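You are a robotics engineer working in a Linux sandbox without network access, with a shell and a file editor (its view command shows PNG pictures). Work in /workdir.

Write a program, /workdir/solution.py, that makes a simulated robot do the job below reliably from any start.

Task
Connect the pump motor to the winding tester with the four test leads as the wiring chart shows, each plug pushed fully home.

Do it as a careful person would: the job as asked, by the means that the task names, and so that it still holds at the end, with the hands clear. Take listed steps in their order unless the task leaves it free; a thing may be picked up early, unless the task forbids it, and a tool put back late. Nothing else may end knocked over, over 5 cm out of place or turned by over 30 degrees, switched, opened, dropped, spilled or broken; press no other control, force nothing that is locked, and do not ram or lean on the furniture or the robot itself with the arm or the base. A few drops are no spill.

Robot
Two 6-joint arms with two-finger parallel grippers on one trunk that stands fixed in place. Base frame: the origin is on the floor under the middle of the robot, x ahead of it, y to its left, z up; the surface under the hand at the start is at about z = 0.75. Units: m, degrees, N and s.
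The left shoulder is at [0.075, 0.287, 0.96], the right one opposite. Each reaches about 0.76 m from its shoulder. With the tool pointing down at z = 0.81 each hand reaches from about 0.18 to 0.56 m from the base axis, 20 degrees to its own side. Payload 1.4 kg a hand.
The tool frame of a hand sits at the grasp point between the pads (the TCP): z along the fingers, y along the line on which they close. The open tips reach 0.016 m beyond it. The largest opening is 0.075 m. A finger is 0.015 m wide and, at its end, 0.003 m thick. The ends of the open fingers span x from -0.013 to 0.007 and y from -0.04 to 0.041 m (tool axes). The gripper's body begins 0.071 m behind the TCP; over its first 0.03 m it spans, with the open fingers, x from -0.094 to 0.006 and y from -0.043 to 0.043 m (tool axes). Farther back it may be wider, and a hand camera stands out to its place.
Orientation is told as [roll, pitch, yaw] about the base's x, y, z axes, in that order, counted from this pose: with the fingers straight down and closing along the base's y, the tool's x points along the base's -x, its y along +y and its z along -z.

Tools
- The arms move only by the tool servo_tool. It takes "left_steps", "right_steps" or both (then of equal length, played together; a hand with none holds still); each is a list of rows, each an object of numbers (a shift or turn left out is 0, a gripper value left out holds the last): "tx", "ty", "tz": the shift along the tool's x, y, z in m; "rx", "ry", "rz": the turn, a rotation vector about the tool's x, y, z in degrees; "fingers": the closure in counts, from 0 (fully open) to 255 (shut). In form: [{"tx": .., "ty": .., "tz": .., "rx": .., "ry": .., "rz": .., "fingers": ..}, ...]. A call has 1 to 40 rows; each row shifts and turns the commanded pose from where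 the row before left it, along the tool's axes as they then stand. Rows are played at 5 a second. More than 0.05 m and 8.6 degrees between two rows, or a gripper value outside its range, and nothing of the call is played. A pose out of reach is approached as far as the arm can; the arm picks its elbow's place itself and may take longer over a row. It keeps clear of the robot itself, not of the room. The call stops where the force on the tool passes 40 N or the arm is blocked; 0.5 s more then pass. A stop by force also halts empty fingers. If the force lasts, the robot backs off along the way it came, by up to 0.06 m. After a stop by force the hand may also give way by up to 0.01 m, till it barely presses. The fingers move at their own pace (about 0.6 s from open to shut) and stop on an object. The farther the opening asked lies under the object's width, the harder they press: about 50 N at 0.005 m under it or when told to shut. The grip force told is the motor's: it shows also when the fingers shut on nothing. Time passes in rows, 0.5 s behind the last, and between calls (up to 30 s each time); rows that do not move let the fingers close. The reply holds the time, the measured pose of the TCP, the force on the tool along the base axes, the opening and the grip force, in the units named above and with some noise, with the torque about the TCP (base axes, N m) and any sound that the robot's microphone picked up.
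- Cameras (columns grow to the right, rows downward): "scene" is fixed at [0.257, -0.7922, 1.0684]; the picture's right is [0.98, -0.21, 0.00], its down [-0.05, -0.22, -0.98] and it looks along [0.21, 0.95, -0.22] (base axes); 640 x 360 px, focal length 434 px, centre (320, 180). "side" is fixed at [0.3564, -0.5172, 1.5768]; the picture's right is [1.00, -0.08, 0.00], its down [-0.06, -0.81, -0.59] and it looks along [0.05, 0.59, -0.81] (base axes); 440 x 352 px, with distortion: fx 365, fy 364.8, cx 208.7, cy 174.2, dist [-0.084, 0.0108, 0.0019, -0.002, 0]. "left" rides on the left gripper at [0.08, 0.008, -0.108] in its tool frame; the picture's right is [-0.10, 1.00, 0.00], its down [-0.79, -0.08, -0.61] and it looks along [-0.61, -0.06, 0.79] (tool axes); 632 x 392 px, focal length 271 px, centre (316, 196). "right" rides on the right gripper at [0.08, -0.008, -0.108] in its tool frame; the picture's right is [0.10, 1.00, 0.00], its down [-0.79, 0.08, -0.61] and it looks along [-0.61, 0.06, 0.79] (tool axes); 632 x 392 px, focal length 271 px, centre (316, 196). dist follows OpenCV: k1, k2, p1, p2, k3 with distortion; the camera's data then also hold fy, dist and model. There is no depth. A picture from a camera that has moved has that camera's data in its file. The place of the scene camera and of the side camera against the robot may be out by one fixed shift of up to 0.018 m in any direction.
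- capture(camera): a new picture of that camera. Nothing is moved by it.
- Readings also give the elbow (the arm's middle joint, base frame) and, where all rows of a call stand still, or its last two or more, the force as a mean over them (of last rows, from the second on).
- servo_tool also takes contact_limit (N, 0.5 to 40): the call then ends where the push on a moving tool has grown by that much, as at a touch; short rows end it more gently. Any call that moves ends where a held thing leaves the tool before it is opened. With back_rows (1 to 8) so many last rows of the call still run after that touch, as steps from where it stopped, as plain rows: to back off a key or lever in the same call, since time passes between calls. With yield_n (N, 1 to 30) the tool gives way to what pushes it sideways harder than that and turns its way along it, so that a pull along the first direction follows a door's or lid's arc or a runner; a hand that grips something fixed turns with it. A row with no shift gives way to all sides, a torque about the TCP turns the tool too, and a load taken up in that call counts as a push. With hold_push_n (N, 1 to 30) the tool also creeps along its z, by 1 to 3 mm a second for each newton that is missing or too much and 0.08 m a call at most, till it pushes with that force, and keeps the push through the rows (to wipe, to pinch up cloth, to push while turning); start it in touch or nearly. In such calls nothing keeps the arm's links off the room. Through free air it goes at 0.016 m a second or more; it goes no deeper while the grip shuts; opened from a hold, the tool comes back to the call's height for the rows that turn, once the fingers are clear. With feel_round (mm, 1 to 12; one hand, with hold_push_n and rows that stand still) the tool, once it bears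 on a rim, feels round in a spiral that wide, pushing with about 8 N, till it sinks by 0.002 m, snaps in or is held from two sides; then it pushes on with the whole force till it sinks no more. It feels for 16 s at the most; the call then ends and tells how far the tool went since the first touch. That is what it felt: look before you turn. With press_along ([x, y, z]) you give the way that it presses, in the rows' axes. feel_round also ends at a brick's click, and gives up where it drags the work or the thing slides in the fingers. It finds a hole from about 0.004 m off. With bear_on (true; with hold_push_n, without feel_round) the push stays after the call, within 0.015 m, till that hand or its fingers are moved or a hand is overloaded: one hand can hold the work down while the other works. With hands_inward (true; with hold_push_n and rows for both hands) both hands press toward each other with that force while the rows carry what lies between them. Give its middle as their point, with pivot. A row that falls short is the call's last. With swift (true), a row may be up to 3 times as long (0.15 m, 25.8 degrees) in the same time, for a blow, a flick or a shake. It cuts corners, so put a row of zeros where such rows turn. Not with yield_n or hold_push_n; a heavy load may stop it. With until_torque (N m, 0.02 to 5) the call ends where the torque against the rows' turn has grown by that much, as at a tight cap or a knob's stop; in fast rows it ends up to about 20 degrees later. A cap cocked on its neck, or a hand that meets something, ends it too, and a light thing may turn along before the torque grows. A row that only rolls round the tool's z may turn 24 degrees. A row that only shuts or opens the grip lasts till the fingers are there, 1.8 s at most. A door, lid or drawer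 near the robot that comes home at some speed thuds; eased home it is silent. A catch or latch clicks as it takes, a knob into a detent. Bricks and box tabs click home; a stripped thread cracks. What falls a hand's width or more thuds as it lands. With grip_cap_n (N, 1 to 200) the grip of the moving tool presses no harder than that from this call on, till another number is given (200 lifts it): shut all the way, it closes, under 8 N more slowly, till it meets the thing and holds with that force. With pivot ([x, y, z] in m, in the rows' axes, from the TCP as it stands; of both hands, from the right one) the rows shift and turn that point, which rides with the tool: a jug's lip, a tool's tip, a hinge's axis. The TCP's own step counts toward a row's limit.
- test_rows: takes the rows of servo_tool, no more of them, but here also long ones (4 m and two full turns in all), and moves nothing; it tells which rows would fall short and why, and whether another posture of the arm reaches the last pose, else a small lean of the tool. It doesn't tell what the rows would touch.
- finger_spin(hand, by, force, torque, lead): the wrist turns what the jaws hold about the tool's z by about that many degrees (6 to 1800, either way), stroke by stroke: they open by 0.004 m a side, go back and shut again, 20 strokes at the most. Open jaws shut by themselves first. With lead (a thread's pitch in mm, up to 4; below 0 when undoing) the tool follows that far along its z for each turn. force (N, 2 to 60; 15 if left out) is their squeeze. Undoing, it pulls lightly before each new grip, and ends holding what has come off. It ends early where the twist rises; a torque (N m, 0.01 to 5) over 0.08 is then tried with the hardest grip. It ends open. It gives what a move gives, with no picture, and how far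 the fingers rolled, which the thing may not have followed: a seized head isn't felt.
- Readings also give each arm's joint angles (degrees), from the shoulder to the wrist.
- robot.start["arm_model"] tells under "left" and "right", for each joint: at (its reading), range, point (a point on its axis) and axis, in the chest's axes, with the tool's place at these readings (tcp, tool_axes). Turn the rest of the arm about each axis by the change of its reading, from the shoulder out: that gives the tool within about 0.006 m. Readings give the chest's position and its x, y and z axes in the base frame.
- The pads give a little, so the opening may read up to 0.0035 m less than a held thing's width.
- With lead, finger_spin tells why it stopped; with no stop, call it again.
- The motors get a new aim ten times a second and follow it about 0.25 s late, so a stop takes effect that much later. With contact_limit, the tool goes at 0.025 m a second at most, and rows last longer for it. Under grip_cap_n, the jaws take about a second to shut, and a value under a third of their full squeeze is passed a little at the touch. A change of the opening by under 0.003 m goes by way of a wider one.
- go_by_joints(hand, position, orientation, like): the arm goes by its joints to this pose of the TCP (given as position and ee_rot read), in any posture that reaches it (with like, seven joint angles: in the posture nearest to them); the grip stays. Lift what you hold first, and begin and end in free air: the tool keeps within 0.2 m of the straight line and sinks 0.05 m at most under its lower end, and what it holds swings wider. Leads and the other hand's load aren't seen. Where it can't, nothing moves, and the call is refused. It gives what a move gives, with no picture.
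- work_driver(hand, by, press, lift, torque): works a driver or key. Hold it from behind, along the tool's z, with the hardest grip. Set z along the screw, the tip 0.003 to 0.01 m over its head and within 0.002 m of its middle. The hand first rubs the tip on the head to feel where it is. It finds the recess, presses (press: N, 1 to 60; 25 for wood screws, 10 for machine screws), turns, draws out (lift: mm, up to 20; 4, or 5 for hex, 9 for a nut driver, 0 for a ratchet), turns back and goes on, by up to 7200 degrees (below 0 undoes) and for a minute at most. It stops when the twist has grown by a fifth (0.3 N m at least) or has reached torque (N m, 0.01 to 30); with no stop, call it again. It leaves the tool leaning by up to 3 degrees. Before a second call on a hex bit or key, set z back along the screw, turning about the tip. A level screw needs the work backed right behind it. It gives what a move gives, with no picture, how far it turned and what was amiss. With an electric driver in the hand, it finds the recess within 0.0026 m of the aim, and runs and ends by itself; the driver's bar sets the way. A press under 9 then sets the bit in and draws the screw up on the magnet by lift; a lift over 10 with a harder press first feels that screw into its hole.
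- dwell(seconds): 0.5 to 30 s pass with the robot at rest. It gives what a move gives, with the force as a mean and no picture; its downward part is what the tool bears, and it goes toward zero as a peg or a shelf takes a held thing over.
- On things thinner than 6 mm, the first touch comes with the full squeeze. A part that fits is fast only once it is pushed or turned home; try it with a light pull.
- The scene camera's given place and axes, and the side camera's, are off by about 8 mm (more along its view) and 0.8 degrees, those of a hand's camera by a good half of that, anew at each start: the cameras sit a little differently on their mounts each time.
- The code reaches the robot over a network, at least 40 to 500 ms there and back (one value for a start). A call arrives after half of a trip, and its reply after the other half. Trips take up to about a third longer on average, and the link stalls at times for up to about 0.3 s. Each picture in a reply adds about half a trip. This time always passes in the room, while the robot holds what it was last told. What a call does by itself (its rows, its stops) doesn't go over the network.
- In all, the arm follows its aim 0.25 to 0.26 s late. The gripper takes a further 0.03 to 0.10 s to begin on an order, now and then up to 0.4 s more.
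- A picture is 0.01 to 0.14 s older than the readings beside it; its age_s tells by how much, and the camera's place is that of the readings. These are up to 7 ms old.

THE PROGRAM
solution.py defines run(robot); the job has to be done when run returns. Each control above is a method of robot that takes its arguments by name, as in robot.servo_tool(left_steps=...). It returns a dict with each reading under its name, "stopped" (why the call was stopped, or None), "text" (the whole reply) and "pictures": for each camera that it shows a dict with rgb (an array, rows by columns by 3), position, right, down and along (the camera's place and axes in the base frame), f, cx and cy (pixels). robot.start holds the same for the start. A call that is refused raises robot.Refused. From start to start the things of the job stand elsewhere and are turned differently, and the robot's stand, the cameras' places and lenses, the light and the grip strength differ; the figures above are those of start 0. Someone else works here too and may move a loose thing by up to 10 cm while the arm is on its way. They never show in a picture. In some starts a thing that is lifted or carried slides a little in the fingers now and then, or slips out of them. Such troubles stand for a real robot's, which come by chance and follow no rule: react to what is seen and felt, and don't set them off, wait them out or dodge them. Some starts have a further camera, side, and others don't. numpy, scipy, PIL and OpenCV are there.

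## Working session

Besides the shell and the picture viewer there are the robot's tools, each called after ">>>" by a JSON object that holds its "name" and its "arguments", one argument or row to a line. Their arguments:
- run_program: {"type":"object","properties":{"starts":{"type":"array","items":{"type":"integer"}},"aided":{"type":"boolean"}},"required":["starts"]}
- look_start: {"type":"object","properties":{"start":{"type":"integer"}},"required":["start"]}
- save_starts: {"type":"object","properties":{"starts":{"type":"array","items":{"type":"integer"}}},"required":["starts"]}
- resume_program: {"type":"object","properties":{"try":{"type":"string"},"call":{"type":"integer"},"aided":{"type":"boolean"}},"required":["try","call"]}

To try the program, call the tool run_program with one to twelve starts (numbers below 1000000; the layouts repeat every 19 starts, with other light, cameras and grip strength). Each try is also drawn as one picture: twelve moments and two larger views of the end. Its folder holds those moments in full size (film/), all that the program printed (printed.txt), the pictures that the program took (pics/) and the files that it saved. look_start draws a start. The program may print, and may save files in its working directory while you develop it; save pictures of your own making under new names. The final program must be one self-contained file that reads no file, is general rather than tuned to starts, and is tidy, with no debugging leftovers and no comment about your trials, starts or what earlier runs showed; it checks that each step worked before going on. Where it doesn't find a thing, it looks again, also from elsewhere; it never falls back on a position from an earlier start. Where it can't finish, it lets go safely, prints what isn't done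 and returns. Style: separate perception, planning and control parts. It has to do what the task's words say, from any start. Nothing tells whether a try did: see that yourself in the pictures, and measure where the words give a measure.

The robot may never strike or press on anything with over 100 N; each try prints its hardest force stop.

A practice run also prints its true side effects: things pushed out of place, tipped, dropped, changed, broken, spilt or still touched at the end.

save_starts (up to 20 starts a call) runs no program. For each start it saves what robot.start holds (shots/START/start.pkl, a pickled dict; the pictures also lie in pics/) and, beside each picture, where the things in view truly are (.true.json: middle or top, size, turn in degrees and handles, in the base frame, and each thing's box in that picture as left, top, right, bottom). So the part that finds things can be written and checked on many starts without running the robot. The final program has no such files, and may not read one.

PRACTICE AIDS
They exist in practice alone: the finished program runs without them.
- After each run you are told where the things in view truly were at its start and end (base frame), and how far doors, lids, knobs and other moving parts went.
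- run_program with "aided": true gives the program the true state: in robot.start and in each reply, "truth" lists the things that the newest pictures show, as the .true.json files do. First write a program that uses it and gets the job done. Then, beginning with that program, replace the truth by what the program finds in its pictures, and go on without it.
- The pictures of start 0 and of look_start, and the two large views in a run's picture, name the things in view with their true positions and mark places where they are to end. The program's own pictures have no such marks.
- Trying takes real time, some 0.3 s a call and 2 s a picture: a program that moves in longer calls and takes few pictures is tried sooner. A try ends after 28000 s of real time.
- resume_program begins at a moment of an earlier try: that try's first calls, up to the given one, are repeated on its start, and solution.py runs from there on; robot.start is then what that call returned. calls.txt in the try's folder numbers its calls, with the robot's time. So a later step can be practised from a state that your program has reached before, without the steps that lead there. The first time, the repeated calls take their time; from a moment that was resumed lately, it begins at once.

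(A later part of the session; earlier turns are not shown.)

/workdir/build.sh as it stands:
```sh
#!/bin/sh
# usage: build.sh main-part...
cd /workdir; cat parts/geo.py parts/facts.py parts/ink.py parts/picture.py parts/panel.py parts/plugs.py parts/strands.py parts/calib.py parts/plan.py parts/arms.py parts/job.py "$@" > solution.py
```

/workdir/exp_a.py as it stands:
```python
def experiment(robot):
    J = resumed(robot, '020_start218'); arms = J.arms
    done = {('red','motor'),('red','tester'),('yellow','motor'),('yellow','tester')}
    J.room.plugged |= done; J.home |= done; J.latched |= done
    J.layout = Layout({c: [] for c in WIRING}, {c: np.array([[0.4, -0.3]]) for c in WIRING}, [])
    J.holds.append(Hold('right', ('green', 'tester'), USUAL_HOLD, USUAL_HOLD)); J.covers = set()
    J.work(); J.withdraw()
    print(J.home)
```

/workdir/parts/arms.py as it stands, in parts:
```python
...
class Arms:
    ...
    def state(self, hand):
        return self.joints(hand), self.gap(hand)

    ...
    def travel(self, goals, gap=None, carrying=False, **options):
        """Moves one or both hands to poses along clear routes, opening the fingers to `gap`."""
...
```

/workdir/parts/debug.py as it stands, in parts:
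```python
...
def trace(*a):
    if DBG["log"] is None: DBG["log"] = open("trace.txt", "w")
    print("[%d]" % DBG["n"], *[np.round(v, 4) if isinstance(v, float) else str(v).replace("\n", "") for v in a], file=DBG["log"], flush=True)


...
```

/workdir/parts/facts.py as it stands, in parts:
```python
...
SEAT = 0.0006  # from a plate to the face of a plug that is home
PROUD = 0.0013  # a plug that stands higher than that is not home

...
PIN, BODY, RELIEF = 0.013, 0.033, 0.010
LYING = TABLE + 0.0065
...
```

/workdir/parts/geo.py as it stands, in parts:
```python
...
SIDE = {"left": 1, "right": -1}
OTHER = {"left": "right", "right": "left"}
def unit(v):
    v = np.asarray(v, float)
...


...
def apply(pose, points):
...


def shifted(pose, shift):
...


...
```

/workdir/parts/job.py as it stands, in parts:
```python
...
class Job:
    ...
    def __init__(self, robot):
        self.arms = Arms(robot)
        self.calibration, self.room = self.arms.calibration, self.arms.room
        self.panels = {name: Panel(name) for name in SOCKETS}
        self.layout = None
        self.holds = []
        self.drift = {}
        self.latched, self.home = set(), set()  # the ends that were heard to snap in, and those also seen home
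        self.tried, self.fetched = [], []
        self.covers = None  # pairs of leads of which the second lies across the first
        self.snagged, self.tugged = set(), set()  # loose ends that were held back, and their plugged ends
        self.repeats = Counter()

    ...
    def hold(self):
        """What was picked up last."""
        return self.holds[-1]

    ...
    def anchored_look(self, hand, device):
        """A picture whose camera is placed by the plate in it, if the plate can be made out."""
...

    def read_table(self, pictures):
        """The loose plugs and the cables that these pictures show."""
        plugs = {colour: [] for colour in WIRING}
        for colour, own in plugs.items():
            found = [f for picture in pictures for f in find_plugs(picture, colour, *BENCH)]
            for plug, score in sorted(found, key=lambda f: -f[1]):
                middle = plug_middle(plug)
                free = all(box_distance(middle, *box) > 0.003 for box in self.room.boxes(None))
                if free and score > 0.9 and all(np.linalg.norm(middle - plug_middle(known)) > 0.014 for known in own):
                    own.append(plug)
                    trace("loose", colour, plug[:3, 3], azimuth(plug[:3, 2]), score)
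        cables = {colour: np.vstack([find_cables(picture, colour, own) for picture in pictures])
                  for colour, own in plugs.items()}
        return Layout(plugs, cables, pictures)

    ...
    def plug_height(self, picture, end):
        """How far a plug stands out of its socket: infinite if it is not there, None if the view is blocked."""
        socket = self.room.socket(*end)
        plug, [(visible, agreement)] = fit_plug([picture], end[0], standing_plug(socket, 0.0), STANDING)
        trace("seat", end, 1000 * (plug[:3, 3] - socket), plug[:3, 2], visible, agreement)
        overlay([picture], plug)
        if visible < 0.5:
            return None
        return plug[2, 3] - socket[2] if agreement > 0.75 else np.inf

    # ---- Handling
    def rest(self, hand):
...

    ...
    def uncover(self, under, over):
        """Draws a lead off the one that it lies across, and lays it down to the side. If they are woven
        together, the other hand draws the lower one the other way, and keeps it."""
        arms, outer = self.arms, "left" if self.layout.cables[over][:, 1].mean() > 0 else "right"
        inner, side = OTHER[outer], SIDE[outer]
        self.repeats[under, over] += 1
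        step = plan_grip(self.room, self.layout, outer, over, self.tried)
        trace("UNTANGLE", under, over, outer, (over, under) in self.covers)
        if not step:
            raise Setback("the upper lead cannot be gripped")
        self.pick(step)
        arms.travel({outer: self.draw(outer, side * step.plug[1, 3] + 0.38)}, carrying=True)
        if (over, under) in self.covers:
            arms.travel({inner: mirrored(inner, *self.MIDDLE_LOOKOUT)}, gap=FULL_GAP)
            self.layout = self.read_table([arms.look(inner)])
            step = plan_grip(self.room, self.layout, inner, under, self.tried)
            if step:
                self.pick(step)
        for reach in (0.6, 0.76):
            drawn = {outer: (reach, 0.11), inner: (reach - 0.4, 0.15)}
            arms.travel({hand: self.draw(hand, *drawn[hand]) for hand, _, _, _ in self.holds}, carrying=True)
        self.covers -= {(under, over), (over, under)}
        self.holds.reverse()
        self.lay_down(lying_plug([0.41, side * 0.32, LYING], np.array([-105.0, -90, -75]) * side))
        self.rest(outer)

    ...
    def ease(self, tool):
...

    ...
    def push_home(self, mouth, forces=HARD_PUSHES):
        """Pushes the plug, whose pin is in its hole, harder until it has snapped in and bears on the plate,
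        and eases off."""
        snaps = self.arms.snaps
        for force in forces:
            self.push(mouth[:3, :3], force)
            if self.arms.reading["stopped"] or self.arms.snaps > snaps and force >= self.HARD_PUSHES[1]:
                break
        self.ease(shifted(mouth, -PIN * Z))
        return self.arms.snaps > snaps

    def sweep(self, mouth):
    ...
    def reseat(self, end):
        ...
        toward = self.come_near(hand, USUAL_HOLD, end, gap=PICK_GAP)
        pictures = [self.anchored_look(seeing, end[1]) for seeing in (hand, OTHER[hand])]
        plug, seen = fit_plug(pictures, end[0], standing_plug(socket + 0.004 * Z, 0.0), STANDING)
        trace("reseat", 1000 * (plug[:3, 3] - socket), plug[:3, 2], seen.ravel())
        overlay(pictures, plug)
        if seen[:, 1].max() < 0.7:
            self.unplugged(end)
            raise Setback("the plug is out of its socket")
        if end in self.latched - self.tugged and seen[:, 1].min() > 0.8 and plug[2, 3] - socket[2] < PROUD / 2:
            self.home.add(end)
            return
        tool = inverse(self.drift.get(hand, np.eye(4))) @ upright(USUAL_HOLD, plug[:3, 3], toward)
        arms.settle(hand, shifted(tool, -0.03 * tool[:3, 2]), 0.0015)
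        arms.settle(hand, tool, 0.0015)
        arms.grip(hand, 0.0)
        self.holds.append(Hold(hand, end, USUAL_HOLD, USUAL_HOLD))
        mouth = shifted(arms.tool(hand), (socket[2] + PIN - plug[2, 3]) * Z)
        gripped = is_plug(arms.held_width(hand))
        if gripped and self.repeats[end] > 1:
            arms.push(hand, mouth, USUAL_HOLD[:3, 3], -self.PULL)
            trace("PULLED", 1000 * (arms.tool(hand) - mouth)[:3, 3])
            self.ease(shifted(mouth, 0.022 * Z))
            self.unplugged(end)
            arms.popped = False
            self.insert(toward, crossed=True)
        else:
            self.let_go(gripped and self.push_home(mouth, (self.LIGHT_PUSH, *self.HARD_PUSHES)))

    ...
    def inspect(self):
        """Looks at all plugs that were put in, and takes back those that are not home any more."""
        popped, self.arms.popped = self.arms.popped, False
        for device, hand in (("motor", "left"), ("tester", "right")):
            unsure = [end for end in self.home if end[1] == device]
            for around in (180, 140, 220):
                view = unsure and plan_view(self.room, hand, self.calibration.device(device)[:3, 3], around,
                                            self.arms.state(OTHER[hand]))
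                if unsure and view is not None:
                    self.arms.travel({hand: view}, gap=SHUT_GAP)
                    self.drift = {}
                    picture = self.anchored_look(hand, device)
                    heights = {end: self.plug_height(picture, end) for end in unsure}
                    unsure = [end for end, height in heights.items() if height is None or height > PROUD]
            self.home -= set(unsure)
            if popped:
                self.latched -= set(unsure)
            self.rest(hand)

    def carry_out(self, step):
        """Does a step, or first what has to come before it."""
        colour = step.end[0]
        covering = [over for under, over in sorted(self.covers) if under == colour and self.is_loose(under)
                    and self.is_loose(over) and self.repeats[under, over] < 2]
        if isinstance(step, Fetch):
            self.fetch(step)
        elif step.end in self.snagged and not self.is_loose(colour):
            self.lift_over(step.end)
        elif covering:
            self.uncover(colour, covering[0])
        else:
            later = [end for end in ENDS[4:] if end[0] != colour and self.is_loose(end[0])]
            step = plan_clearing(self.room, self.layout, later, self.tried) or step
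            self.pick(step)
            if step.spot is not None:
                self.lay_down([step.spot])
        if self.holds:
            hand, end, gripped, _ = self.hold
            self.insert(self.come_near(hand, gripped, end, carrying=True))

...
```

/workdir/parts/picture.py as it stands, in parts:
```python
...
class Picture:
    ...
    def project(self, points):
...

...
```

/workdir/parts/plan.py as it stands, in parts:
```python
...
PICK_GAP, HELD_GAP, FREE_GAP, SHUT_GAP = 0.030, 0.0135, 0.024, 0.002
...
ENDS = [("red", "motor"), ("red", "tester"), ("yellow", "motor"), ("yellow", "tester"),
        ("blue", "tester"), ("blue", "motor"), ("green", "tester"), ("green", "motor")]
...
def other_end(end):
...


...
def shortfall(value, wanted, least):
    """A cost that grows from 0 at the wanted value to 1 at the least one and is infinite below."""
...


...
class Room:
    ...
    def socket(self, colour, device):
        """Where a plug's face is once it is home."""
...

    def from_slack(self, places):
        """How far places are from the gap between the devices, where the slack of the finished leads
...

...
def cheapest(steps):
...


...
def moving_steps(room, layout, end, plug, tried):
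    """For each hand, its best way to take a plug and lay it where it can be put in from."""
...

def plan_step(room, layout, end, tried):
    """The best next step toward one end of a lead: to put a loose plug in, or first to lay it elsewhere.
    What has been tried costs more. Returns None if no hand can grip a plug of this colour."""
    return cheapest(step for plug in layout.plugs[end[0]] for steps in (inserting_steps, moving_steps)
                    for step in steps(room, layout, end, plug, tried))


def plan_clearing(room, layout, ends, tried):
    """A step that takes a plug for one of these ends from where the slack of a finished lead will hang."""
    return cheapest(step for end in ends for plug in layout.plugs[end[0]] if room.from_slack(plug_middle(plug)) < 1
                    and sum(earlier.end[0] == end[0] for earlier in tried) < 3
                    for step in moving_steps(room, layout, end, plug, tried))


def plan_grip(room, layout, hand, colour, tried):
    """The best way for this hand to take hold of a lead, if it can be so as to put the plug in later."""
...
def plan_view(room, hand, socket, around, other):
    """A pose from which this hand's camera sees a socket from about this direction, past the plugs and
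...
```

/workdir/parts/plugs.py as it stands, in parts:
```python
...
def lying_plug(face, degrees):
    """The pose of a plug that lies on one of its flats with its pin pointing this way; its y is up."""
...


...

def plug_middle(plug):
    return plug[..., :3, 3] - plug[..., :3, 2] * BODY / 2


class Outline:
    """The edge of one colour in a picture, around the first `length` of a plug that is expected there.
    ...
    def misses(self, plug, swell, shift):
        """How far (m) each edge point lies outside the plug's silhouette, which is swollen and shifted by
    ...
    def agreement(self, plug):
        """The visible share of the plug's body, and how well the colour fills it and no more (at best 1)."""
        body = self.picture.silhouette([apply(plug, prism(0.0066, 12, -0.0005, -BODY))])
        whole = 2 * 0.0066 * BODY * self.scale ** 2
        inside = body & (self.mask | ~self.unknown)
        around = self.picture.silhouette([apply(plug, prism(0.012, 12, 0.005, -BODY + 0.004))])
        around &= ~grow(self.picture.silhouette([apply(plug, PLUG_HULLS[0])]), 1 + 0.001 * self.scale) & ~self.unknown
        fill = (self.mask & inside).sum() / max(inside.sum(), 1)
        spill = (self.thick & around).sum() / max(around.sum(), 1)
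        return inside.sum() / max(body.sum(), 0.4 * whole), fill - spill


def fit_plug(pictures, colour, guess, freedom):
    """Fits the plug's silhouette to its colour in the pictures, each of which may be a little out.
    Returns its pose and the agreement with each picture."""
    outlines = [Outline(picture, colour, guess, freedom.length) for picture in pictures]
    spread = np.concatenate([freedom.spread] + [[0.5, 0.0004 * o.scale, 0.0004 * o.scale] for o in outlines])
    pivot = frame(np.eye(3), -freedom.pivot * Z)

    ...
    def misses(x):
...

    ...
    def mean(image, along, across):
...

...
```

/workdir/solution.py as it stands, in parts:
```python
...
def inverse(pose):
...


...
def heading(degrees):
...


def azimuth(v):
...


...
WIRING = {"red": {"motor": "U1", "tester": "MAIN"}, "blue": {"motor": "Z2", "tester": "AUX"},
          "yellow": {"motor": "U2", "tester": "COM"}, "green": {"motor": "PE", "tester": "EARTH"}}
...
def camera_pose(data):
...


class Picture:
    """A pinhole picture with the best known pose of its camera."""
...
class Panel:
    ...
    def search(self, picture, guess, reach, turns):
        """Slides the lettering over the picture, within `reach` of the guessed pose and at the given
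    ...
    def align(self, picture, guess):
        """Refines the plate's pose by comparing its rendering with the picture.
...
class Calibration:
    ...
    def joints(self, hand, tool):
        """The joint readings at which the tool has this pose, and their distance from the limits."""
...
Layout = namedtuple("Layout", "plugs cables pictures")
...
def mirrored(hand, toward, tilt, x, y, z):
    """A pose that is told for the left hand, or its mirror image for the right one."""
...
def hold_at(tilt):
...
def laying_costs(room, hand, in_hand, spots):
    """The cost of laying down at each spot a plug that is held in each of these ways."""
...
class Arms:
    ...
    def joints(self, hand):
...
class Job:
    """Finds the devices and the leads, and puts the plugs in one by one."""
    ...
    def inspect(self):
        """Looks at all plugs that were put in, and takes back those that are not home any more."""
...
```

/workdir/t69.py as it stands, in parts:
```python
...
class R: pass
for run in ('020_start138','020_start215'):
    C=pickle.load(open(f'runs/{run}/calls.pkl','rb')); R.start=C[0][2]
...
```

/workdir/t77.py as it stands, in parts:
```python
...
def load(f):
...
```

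```bash
cd /workdir && cat > ed.py <<'EOF'
import glob
def sub(old,new):
    r=[p for p in glob.glob('/workdir/parts/*.py') if old in open(p).read()]
    assert len(r)==1,(old,r)
    s=open(r[0]).read(); assert s.count(old)==1,old
    open(r[0],'w').write(s.replace(old,new))
EOF
python3 - <<'EOF'
from ed import sub
sub("PROUD = 0.0013  #","PROUD = 0.0009  #")
sub('''        return inside.sum() / max(body.sum(), 0.4 * whole), fill - spill

''','''        return inside.sum() / max(body.sum(), 0.4 * whole), fill - spill

    def shows_face(self, plug):
        """Whether most of the rim of the plug's face is in plain view."""
        face, rear = self.picture.project(apply(plug, [0 * Z, -BODY * Z]))
        rim = (self.normals @ unit(face - rear) > 0.6) & ~self.cut & (np.abs(self.misses(plug, 0, 0)) < 0.0012)
        return rim.sum() > 0.009 * self.scale

''')
sub('''        """How far a plug stands out of its socket: infinite if it is not there, None if the view is blocked."""
''','''        """How far a plug stands out of its socket: infinite if it is not there, None if the view is blocked.
        That it is home can only be told from its foot."""
''')
sub('''        if visible < 0.5:
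            return None
        return plug[2, 3] - socket[2] if agreement > 0.75 else np.inf
''','''        height = plug[2, 3] - socket[2] if agreement > 0.75 else np.inf
        if visible < 0.5 or height < PROUD and not Outline(picture, end[0], plug).shows_face(plug):
            return None
        return height
''')
sub('''        if end in self.latched - self.tugged and seen[:, 1].min() > 0.8 and plug[2, 3] - socket[2] < PROUD / 2:
            self.home.add(end)
            return
''','''        heights = [self.plug_height(picture, end) for picture in pictures]
        if end in self.latched - self.tugged and is_home(heights):
            self.checked.add(end)
            self.home.add(end)
            return
''')
sub('''        if gripped and self.repeats[end] > 1:
''','''        stuck = end not in self.latched or plug[2, 3] - socket[2] > 2 * PROUD
        if gripped and stuck and self.repeats[end] > 1:
''')
sub('''        """Looks at all plugs that were put in, and takes back those that are not home any more."""
        popped, self.arms.popped = self.arms.popped, False
        for device, hand in (("motor", "left"), ("tester", "right")):
            unsure = [end for end in self.home if end[1] == device]
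            for around in (180, 140, 220):
                view = unsure and plan_view(self.room, hand, self.calibration.device(device)[:3, 3], around,
                                            self.arms.state(OTHER[hand]))
                if unsure and view is not None:
                    self.arms.travel({hand: view}, gap=SHUT_GAP)
                    self.drift = {}
                    picture = self.anchored_look(hand, device)
                    heights = {end: self.plug_height(picture, end) for end in unsure}
                    unsure = [end for end, height in heights.items() if height is None or height > PROUD]
            self.home -= set(unsure)
            if popped:
                self.latched -= set(unsure)
            self.rest(hand)
''','''        """Looks at the plugs that may have been disturbed, and takes back those that are not seen to be home."""
        popped, self.arms.popped = self.arms.popped, False
        for device, hand in (("motor", "left"), ("tester", "right")):
            heights = {end: [] for end in ENDS if end[1] == device and end in self.home}
            for around in (180, 140, 220):
                unsure = [end for end in heights if not is_home(heights[end])]
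                if unsure:
                    picture = self.look_at_sockets(hand, unsure, around)
                    for end in heights if picture else ():
                        heights[end].append(self.plug_height(picture, end))
            for end, own in heights.items():
                trace("inspected", end, own, end in self.checked)
                hidden = all(height is None for height in own)
                if not is_home(own) and not (hidden and end in self.checked and not popped):
                    self.home.remove(end)
                    if popped:
                        self.latched.discard(end)
            self.rest(hand)
''')
sub('''    def read_table(self, pictures):
''','''    def look_at_sockets(self, hand, ends, around):
        """An anchored picture of sockets of one device, from about this direction; None if there is none."""
        middle = np.mean([self.room.socket(*end) for end in ends], 0)
        view = plan_view(self.room, hand, middle, around, self.arms.state(OTHER[hand]))
        if view is None:
            return None
        self.arms.travel({hand: view}, gap=SHUT_GAP)
        self.drift = {}
        picture = self.anchored_look(hand, ends[0][1])
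        return picture if self.drift else None

    def read_table(self, pictures):
''')
sub('''def plug_middle(plug):
''','''def is_home(heights):
    """Whether a plug is home by these measures of its height, of which None stands for a blocked view."""
    seen = [height for height in heights if height is not None]
    return bool(seen) and np.median(seen) < PROUD


def plug_middle(plug):
''')
sub('''        self.tried, self.fetched = [], []
''','''        self.checked = set()  # the ends that were pushed or seen from close by since a lead was last taken up
        self.tried, self.fetched = [], []
''')
sub('''        self.ease(shifted(mouth, -PIN * Z))
''','''        self.ease(shifted(mouth, -PIN * Z))
        self.checked.add(self.hold.end)
''')
sub('''        colour = step.end[0]
        covering =''','''        colour = step.end[0]
        self.checked.clear()
        covering =''')
sub("lying_plug([0.41, side * 0.32, LYING]","lying_plug([0.45, side * 0.41, LYING]")
sub('''    What has been tried costs more. Returns None if no hand can grip a plug of this colour."""
    return cheapest(step for plug in layout.plugs[end[0]] for steps in (inserting_steps, moving_steps)
                    for step in steps(room, layout, end, plug, tried))
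''','''    What has been tried costs more. Returns None if no hand can grip a plug of this colour.

    While one plug is put in, the other should not lie off to the side, or the cable between them may
    fall round the back of the device."""
    plugs, steps = layout.plugs[end[0]], []
    for plug in plugs:
        mate_aside = other_end(end) not in room.plugged and any(is_aside(mate) for mate in plugs if mate is not plug)
        steps += [step._replace(cost=step.cost + 8 * mate_aside) for ways in (inserting_steps, moving_steps)
                  for step in ways(room, layout, end, plug, tried)]
        if mate_aside and is_aside(plug):
            steps += moving_steps(room, layout, other_end(end), plug, tried)
    return cheapest(steps)
''')
sub('''def plan_step(room, layout, end, tried):
''','''def is_aside(plug):
    return abs(plug_middle(plug)[1]) > 0.275


def plan_step(room, layout, end, tried):
''')
EOF
python3 final.py; cat parts/harness.py; sed -n 1,60p simflow.py
```

```text
unused def run
2052 lines; longest [(120, 1264), (120, 712), (119, 1376), (119, 1256), (119, 1222), (118, 1600), (118, 1453), (118, 1147), (118, 715), (118, 588), (118, 361), (117, 1446)]


def resumed(robot, run, hand=None, end=None):
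    C = pickle.load(open(f'/workdir/runs/{run}/calls.pkl', 'rb'))
    class R: start = C[0][2]
    J = Job(R)
    J.arms.robot = Spy(robot); J.arms.reading = robot.start
    line = [l for l in open(f'/workdir/runs/{run}/trace.txt') if 'survey' in l][0]
    d = eval('[' + line.split('survey ')[1].split("} [")[0].rstrip().rstrip('}').replace('} {', '},{').replace('array', 'np.array') + '}]')
    J.calibration.places, J.calibration.arms = d
    if hand:
        J.hold = Hold(hand, end, USUAL_HOLD)
    return J


def base_rows(arms, hand, shifts):
    rot = reported_pose(arms.reading, hand)[:3, :3]
    return [dict(zip(("tx", "ty", "tz"), map(float, rot.T @ np.array(s, float) / 1000))) for s in shifts]


def run(robot):
    try:
        experiment(robot)
    except Exception:
        trace("CRASH", traceback.format_exc()); print("CRASH", traceback.format_exc())
    finally:
        pickle.dump(DBG["calls"], open("calls.pkl", "wb"))
"""kinematic stand-in for the robot, to catch errors of flow"""
from fake import *
import solution as S
os.makedirs('/tmp/flow',exist_ok=True)
R=Replay('009_start1'); J=R.J; A=J.arms; st=R.C[0][2]
pic={h:dict(st['pictures'][h]) for h in HANDS}
os.chdir('/tmp/flow')
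class Fake:
    class Refused(Exception): pass
    def __init__(s):
        s.pose={h:reported_pose(st,h) for h in HANDS}; s.gap={h:0.075 for h in HANDS}; s.t=0; s.start=st
    def servo_tool(s,**k):
        heard=None
        for h in HANDS:
            rows=k.get(h+'_steps',[]); assert len(rows)<=40
            for r in rows:
                v=np.array([r.get(a,0) for a in ('tx','ty','tz','rx','ry','rz')])
                assert np.linalg.norm(v[:3])<=0.05 and np.linalg.norm(v[3:])<=8.6,v
                s.pose[h]=s.pose[h]@twist(v*np.r_[[1]*3,[np.pi/180]*3])
                if 'fingers' in r: s.gap[h]=0.0135 if r['fingers']==255 else 0.075*(1-r['fingers']/255)
        s.t+=0.8+0.2*max(len(k.get(h+'_steps',[])) for h in HANDS)
        out={'stopped':None,'clock':round(s.t,1),'text':''}
        for h in HANDS:
            p=s.pose[h]
            if s.pushing==h: p=s.keep; out['heard']='snap' if s.force>12 else ''
            out.update({h+'_position':p[:3,3].round(4).tolist(),h+'_ee_rot':Rotation.from_matrix(p[:3,:3]@np.diag([-1,1,-1])).as_euler('xyz',degrees=True).tolist(),h+'_finger_gap':s.gap[h],h+'_finger_force':50,h+'_wrist_force':[0,0,0]})
        return out
    pushing=None
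    def capture(s,camera): return {'pictures':{camera:pic[camera]}}
F=Fake(); A.robot=Spy(F); A.reading=st
op=A.push
def push(hand,*a):
    F.force=a[-1]; F.pushing=hand if a[-1] else None; F.keep=reported_pose(A.reading,hand); r=op(hand,*a); F.pushing=None
    trace('cmd offset',1000*(F.pose[hand]-F.keep)[:3,3]); return r
A.push=push
plugs={c:[lying_plug(np.array([0.36+0.06*j,0.12-0.08*i,LYING]),a) for j,a in enumerate((10,150))] for i,c in enumerate(WIRING)}
J.read_table=lambda pics: Layout(plugs,{c:np.array([[0.4,0.3 if c in('red','yellow') else -0.3]]) for c in WIRING},{('red','yellow'),('blue','green')} if not sum(v for k,v in J.repeats.items() if k==('blue','green')) else set())
J.calibration.fit=lambda:None
J.find_again=lambda h,c,p:p
of=S.fit_held_plug; n=[0]
def fh(pics,c,g,w):
    n[0]+=1
    if n[0]==1: of(pics,c,g,w)
    return (shifted(g,0.012*Z) if n[0]==3 else g),np.ones((2,2))
S.fit_held_plug=fh
S.fit_plug=lambda pics,c,g,sp:(g,np.ones((len(pics),2)))
op2=J.pick
def pick(step):
    op2(step); c=step.end[0]
    plugs[c][:]=[p for p in plugs[c] if p is not step.plug]
J.pick=pick
op3=J.release
def release(gap):
    h=J.hold
    if gap==PICK_GAP:
        p=A.tool(h.hand)@h.gripped; plugs[h.end[0]].append(lying_plug(np.r_[p[:2,3],LYING],azimuth(p[:3,2])))
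    op3(gap)
J.release=release
t=time.time(); J.work(); J.withdraw(); print(len(J.home),F.t,time.time()-t)
J.reseat(ENDS[3]); print('ok')
```

```bash
cd /workdir && cat > t78.py <<'EOF'
import pickle,sys,re,numpy as np,time
from solution import *
import solution as S
np.set_printoptions(precision=3,suppress=True,linewidth=200)
def job(run):
    C=pickle.load(open(f'runs/{run}/calls.pkl','rb'))
    class R: start=C[0][2]
    J=Job(R)
    line=[l for l in open(f'runs/{run}/trace.txt') if 'survey' in l][0]
    d=eval('['+line.split('survey ')[1].split("} [")[0].rstrip().rstrip('}').replace('} {','},{').replace('array','np.array')+'}]')
    J.calibration.places,J.calibration.arms=d
    return J
def P(x,y,a): return lying_plug(np.array([x,y,LYING])+heading(a)*BODY/2,a)
def show(s): return 'None' if not s else '%.1f %s %s from %s %s'%(s.cost,s.end,s.hand,plug_middle(s.plug)[:2],'insert' if s.spot is None else 'to %s %.0f'%(plug_middle(s.spot)[:2],azimuth(s.spot[:3,2])))
for run in ['020_start138','020_start215','020_start217','020_start219','020_start225','020_start226','020_start218']:
    J=job(run); print(run,J.calibration.places['motor'][:2])
    for side,colour,first,plugged in ((1,'yellow','motor',ENDS[:2]),(-1,'green','tester',ENDS[:6])):
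        J.room.plugged=set(plugged); hand='left' if side>0 else 'right'
        spots=lying_plug([0.45,side*0.41,LYING],np.array([-105.0,-90,-75])*side)
        print('  lay',laying_costs(J.room,hand,np.array([hold_at(t) for t in (33,15,0,-15)]),spots).min(1))
        plugs={c:[] for c in WIRING}; cables={c:np.zeros((0,2)) for c in WIRING}
        plugs[colour]=[P(0.36,side*0.32,-90*side),P(0.45,side*0.425,-80*side)]
        cables[colour]=np.array([[0.36,side*y] for y in np.arange(0.36,0.6,0.003)]+[[0.45,side*y] for y in np.arange(0.46,0.6,0.003)])
        tried=[]
        for k in range(2):
            t=time.time(); s=plan_step(J.room,Layout(plugs,cables,[]),(colour,first),tried); print('  ',show(s),'%.1fs'%(time.time()-t))
            if s.spot is None: break
            tried.append(s); plugs[colour]=[p for p in plugs[colour] if p is not s.plug]+[s.spot]
EOF
python3 t78.py
```

```text
020_start138 [0.558 0.239]
  lay [0. 0. 0. 0.]
   3.5 ('yellow', 'tester') left from [0.36 0.32] to [0.36 0.2 ] -100 1.5s
   0.0 ('yellow', 'motor') left from [0.45  0.425] insert 0.9s
  lay [0. 0. 0. 0.]
   4.8 ('green', 'motor') right from [ 0.36 -0.32] to [ 0.36 -0.04] 40 1.5s
   0.0 ('green', 'tester') right from [ 0.45  -0.425] insert 1.3s
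020_start215 [0.49  0.102]
  lay [0. 0. 0. 0.]
   3.8 ('yellow', 'tester') left from [0.36 0.32] to [0.36 0.2 ] -100 1.8s
   0.0 ('yellow', 'motor') left from [0.45  0.425] insert 1.0s
  lay [0. 0. 0. 0.]
   3.7 ('green', 'motor') right from [ 0.36 -0.32] to [ 0.36 -0.2 ] 80 2.2s
   0.0 ('green', 'tester') right from [ 0.45  -0.425] insert 1.3s
020_start217 [0.501 0.11 ]
  lay [0. 0. 0. 0.]
   3.9 ('yellow', 'tester') left from [0.36 0.32] to [0.36 0.2 ] -100 1.9s
   0.0 ('yellow', 'motor') left from [0.45  0.425] insert 1.1s
  lay [0. 0. 0. 0.]
   3.6 ('green', 'motor') right from [ 0.36 -0.32] to [ 0.36 -0.2 ] 80 1.8s
   0.0 ('green', 'tester') right from [ 0.45  -0.425] insert 1.1s
020_start219 [0.543 0.099]
  lay [0. 0. 0. 0.]
   4.8 ('yellow', 'tester') left from [0.36 0.32] to [0.36 0.04] -40 1.4s
   0.0 ('yellow', 'motor') left from [0.45  0.425] insert 1.0s
  lay [0. 0. 0. 0.]
   3.5 ('green', 'motor') right from [ 0.36 -0.32] to [ 0.36 -0.2 ] 100 1.7s
   0.0 ('green', 'tester') right from [ 0.45  -0.425] insert 1.0s
020_start225 [0.556 0.138]
  lay [0. 0. 0. 0.]
   3.9 ('yellow', 'tester') left from [0.36 0.32] to [0.39 0.2 ] -100 1.6s
   0.0 ('yellow', 'motor') left from [0.45  0.425] insert 0.9s
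  lay [0. 0. 0. 0.]
   3.7 ('green', 'motor') right from [ 0.36 -0.32] to [ 0.39 -0.2 ] 100 2.1s
   0.0 ('green', 'tester') right from [ 0.45  -0.425] insert 1.2s
020_start226 [0.545 0.084]
  lay [0. 0. 0. 0.]
   4.8 ('yellow', 'tester') left from [0.36 0.32] to [0.36 0.04] -40 1.4s
   0.0 ('yellow', 'motor') left from [0.45  0.425] insert 1.0s
  lay [0. 0. 0. 0.]
   3.5 ('green', 'motor') right from [ 0.36 -0.32] to [ 0.36 -0.2 ] 100 1.9s
   0.0 ('green', 'tester') right from [ 0.45  -0.425] insert 1.0s
020_start218 [0.543 0.219]
  lay [0. 0. 0. 0.]
   3.5 ('yellow', 'tester') left from [0.36 0.32] to [0.39 0.2 ] -80 1.6s
   0.0 ('yellow', 'motor') left from [0.45  0.425] insert 1.0s
  lay [0. 0. 0. 0.]
   4.8 ('green', 'motor') right from [ 0.36 -0.32] to [ 0.36 -0.04] 40 1.6s
   0.0 ('green', 'tester') right from [ 0.45  -0.425] insert 1.1s
```

```bash
cd /workdir && python3 - <<'EOF'
from ed import sub
sub('''    cost += 3 * shortfall(room.from_slack(plug_middle(spots)), 1.5, 1.1)
''','''    cost += 3 * shortfall(room.from_slack(plug_middle(spots)), 1.5, 1.1)
    if other_end(end) not in room.plugged:
        first = other_end(end)[1]
        cost += 4 * shortfall(SIDE[NEAR_HAND[first]] * (room.calibration.places[first][1] - y), 0.05, -0.06)
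''')
sub('''OTHER = {"left": "right", "right": "left"}
''','''OTHER = {"left": "right", "right": "left"}
''')
sub('''SOCKET_Y = (''','''NEAR_HAND = {"motor": "left", "tester": "right"}
SOCKET_Y = (''')
sub('''        hand = "left" if plugged[1] == "motor" else "right"
''','''        hand = NEAR_HAND[plugged[1]]
''')
sub('''        for device, hand in (("motor", "left"), ("tester", "right")):
''','''        for device, hand in NEAR_HAND.items():
''')
sub('''    """The best places to lay a plug down so that a hand can then take it and put it in, with their costs."""
''','''    """The best places to lay a plug down so that a hand can then take it and put it in, with their costs.
    If the lead's other end is still to go in, they lie toward the inner side of that device."""
''')
EOF
python3 final.py; python3 t78.py | grep -v lay
```

```text
unused def run
2057 lines; longest [(120, 1269), (120, 713), (119, 1381), (119, 1261), (119, 1227), (118, 1605), (118, 1458), (118, 1152), (118, 716), (118, 589), (118, 362), (117, 1451)]
020_start138 [0.558 0.239]
   3.5 ('yellow', 'tester') left from [0.36 0.32] to [0.36 0.2 ] -100 1.8s
   0.0 ('yellow', 'motor') left from [0.45  0.425] insert 1.2s
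   4.8 ('green', 'motor') right from [ 0.36 -0.32] to [0.36 0.04] 60 1.7s
   0.0 ('green', 'tester') right from [ 0.45  -0.425] insert 1.4s
020_start215 [0.49  0.102]
   4.8 ('yellow', 'tester') left from [0.36 0.32] to [0.36 0.04] -40 1.8s
   0.0 ('yellow', 'motor') left from [0.45  0.425] insert 1.2s
   4.3 ('green', 'motor') right from [ 0.36 -0.32] to [ 0.33 -0.16] 100 2.1s
   0.0 ('green', 'tester') right from [ 0.45  -0.425] insert 1.3s
020_start217 [0.501 0.11 ]
   4.8 ('yellow', 'tester') left from [0.36 0.32] to [0.36 0.04] -40 2.0s
   0.0 ('yellow', 'motor') left from [0.45  0.425] insert 1.1s
   4.2 ('green', 'motor') right from [ 0.36 -0.32] to [ 0.33 -0.16] 100 1.9s
   0.0 ('green', 'tester') right from [ 0.45  -0.425] insert 1.0s
020_start219 [0.543 0.099]
   4.8 ('yellow', 'tester') left from [0.36 0.32] to [0.36 0.04] -40 1.8s
   0.0 ('yellow', 'motor') left from [0.45  0.425] insert 1.1s
   3.7 ('green', 'motor') right from [ 0.36 -0.32] to [ 0.36 -0.16] 100 1.7s
   0.0 ('green', 'tester') right from [ 0.45  -0.425] insert 0.9s
020_start225 [0.556 0.138]
   4.4 ('yellow', 'tester') left from [0.36 0.32] to [0.36 0.08] -100 1.5s
   0.0 ('yellow', 'motor') left from [0.45  0.425] insert 1.1s
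   4.0 ('green', 'motor') right from [ 0.36 -0.32] to [ 0.36 -0.12] 100 2.1s
   0.0 ('green', 'tester') right from [ 0.45  -0.425] insert 1.2s
020_start226 [0.545 0.084]
   4.8 ('yellow', 'tester') left from [0.36 0.32] to [0.36 0.04] -40 1.4s
   0.0 ('yellow', 'motor') left from [0.45  0.425] insert 1.2s
   3.7 ('green', 'motor') right from [ 0.36 -0.32] to [ 0.36 -0.16] 100 1.9s
   0.0 ('green', 'tester') right from [ 0.45  -0.425] insert 1.1s
020_start218 [0.543 0.219]
   3.7 ('yellow', 'tester') left from [0.36 0.32] to [0.36 0.16] -100 1.5s
   0.0 ('yellow', 'motor') left from [0.45  0.425] insert 1.0s
   4.8 ('green', 'motor') right from [ 0.36 -0.32] to [0.36 0.04] 60 1.5s
   0.0 ('green', 'tester') right from [ 0.45  -0.425] insert 1.2s
```

```bash
cd /workdir && python3 - <<'EOF'
from ed import sub
sub("[0.45, side * 0.41, LYING]","[0.45, side * 0.39, LYING]")
EOF
python3 final.py && cp solution.py sol_026_tidy.py && ./build.sh parts/debug.py && python3 -c "import solution" && cp solution.py sol_026.py && cat > t79.py <<'EOF'
# exercise the new inspection code on saved pictures
import json,cv2,glob,numpy as np,pickle,os
import solution as S
from solution import *
C=pickle.load(open('runs/020_start225/calls.pkl','rb'))
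class R: start=C[0][2]
J=Job(R)
J.calibration.places={'motor':np.array([0.552,0.15,0.7978,0]),'tester':np.array([0.559,-0.15,0.804,0])}
J.room.plugged=set(ENDS); J.home=set(ENDS); J.latched=set(ENDS)
def load(n,dev):
    f=glob.glob(f'/workdir/runs/025_start301/pics/{n}_*.png')[0]
    d=json.load(open(f[:-4]+'.json')); d['rgb']=cv2.imread(f)[...,::-1]
    p=Picture(d,camera_pose(d)); plate=J.calibration.device(dev)
    g,_=J.panels[dev].search(p,plate,(0.05,0.05),range(-12,13,4)); p.pose=plate@inverse(J.panels[dev].align(p,g)[0]); return p
pics={'left':[load(594,'motor'),load(596,'motor'),None],'right':[load(599,'tester'),None,None]}
os.makedirs('/tmp/flow',exist_ok=True); os.chdir('/tmp/flow')
def las(hand,ends,around):
    v=plan_view(J.room,hand,np.mean([J.room.socket(*e) for e in ends],0),around,(J.calibration.joints(OTHER[hand],mirrored(OTHER[hand],*J.REST))[0],0.002))
    print(hand,ends,around,v is not None); return pics[hand].pop(0)
J.look_at_sockets=las; J.rest=lambda h:None
J.inspect(); print(set(ENDS)-J.home); os.system('grep inspected trace.txt')
EOF
python3 t79.py
```

```text
unused def run
2057 lines; longest [(120, 1269), (120, 713), (119, 1381), (119, 1261), (119, 1227), (118, 1605), (118, 1458), (118, 1152), (118, 716), (118, 589), (118, 362), (117, 1451)]
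[0] inspected ('red', 'motor') [np.float64(0.0009653307967367741), None] False
[0] inspected ('yellow', 'motor') [np.float64(0.00019959467596164515), np.float64(-0.0004915076683433828)] False
[0] inspected ('blue', 'motor') [None, None] False
[0] inspected ('green', 'motor') [np.float64(-0.0001821770754819596), np.float64(-0.0005865015290539288)] False
[0] inspected ('red', 'tester') [None] False
[0] inspected ('yellow', 'tester') [np.float64(0.0006422928614961965)] False
[0] inspected ('blue', 'tester') [np.float64(5.020696646351741e-05)] False
[0] inspected ('green', 'tester') [np.float64(-0.0005268075413913387)] False
left [('red', 'motor'), ('yellow', 'motor'), ('blue', 'motor'), ('green', 'motor')] 180 True
left [('red', 'motor'), ('blue', 'motor')] 140 True
left [('red', 'motor'), ('blue', 'motor')] 220 True
right [('red', 'tester'), ('yellow', 'tester'), ('blue', 'tester'), ('green', 'tester')] 180 True
right [('red', 'tester')] 140 True
right [('red', 'tester')] 220 True
{('red', 'motor'), ('blue', 'motor'), ('red', 'tester')}
```

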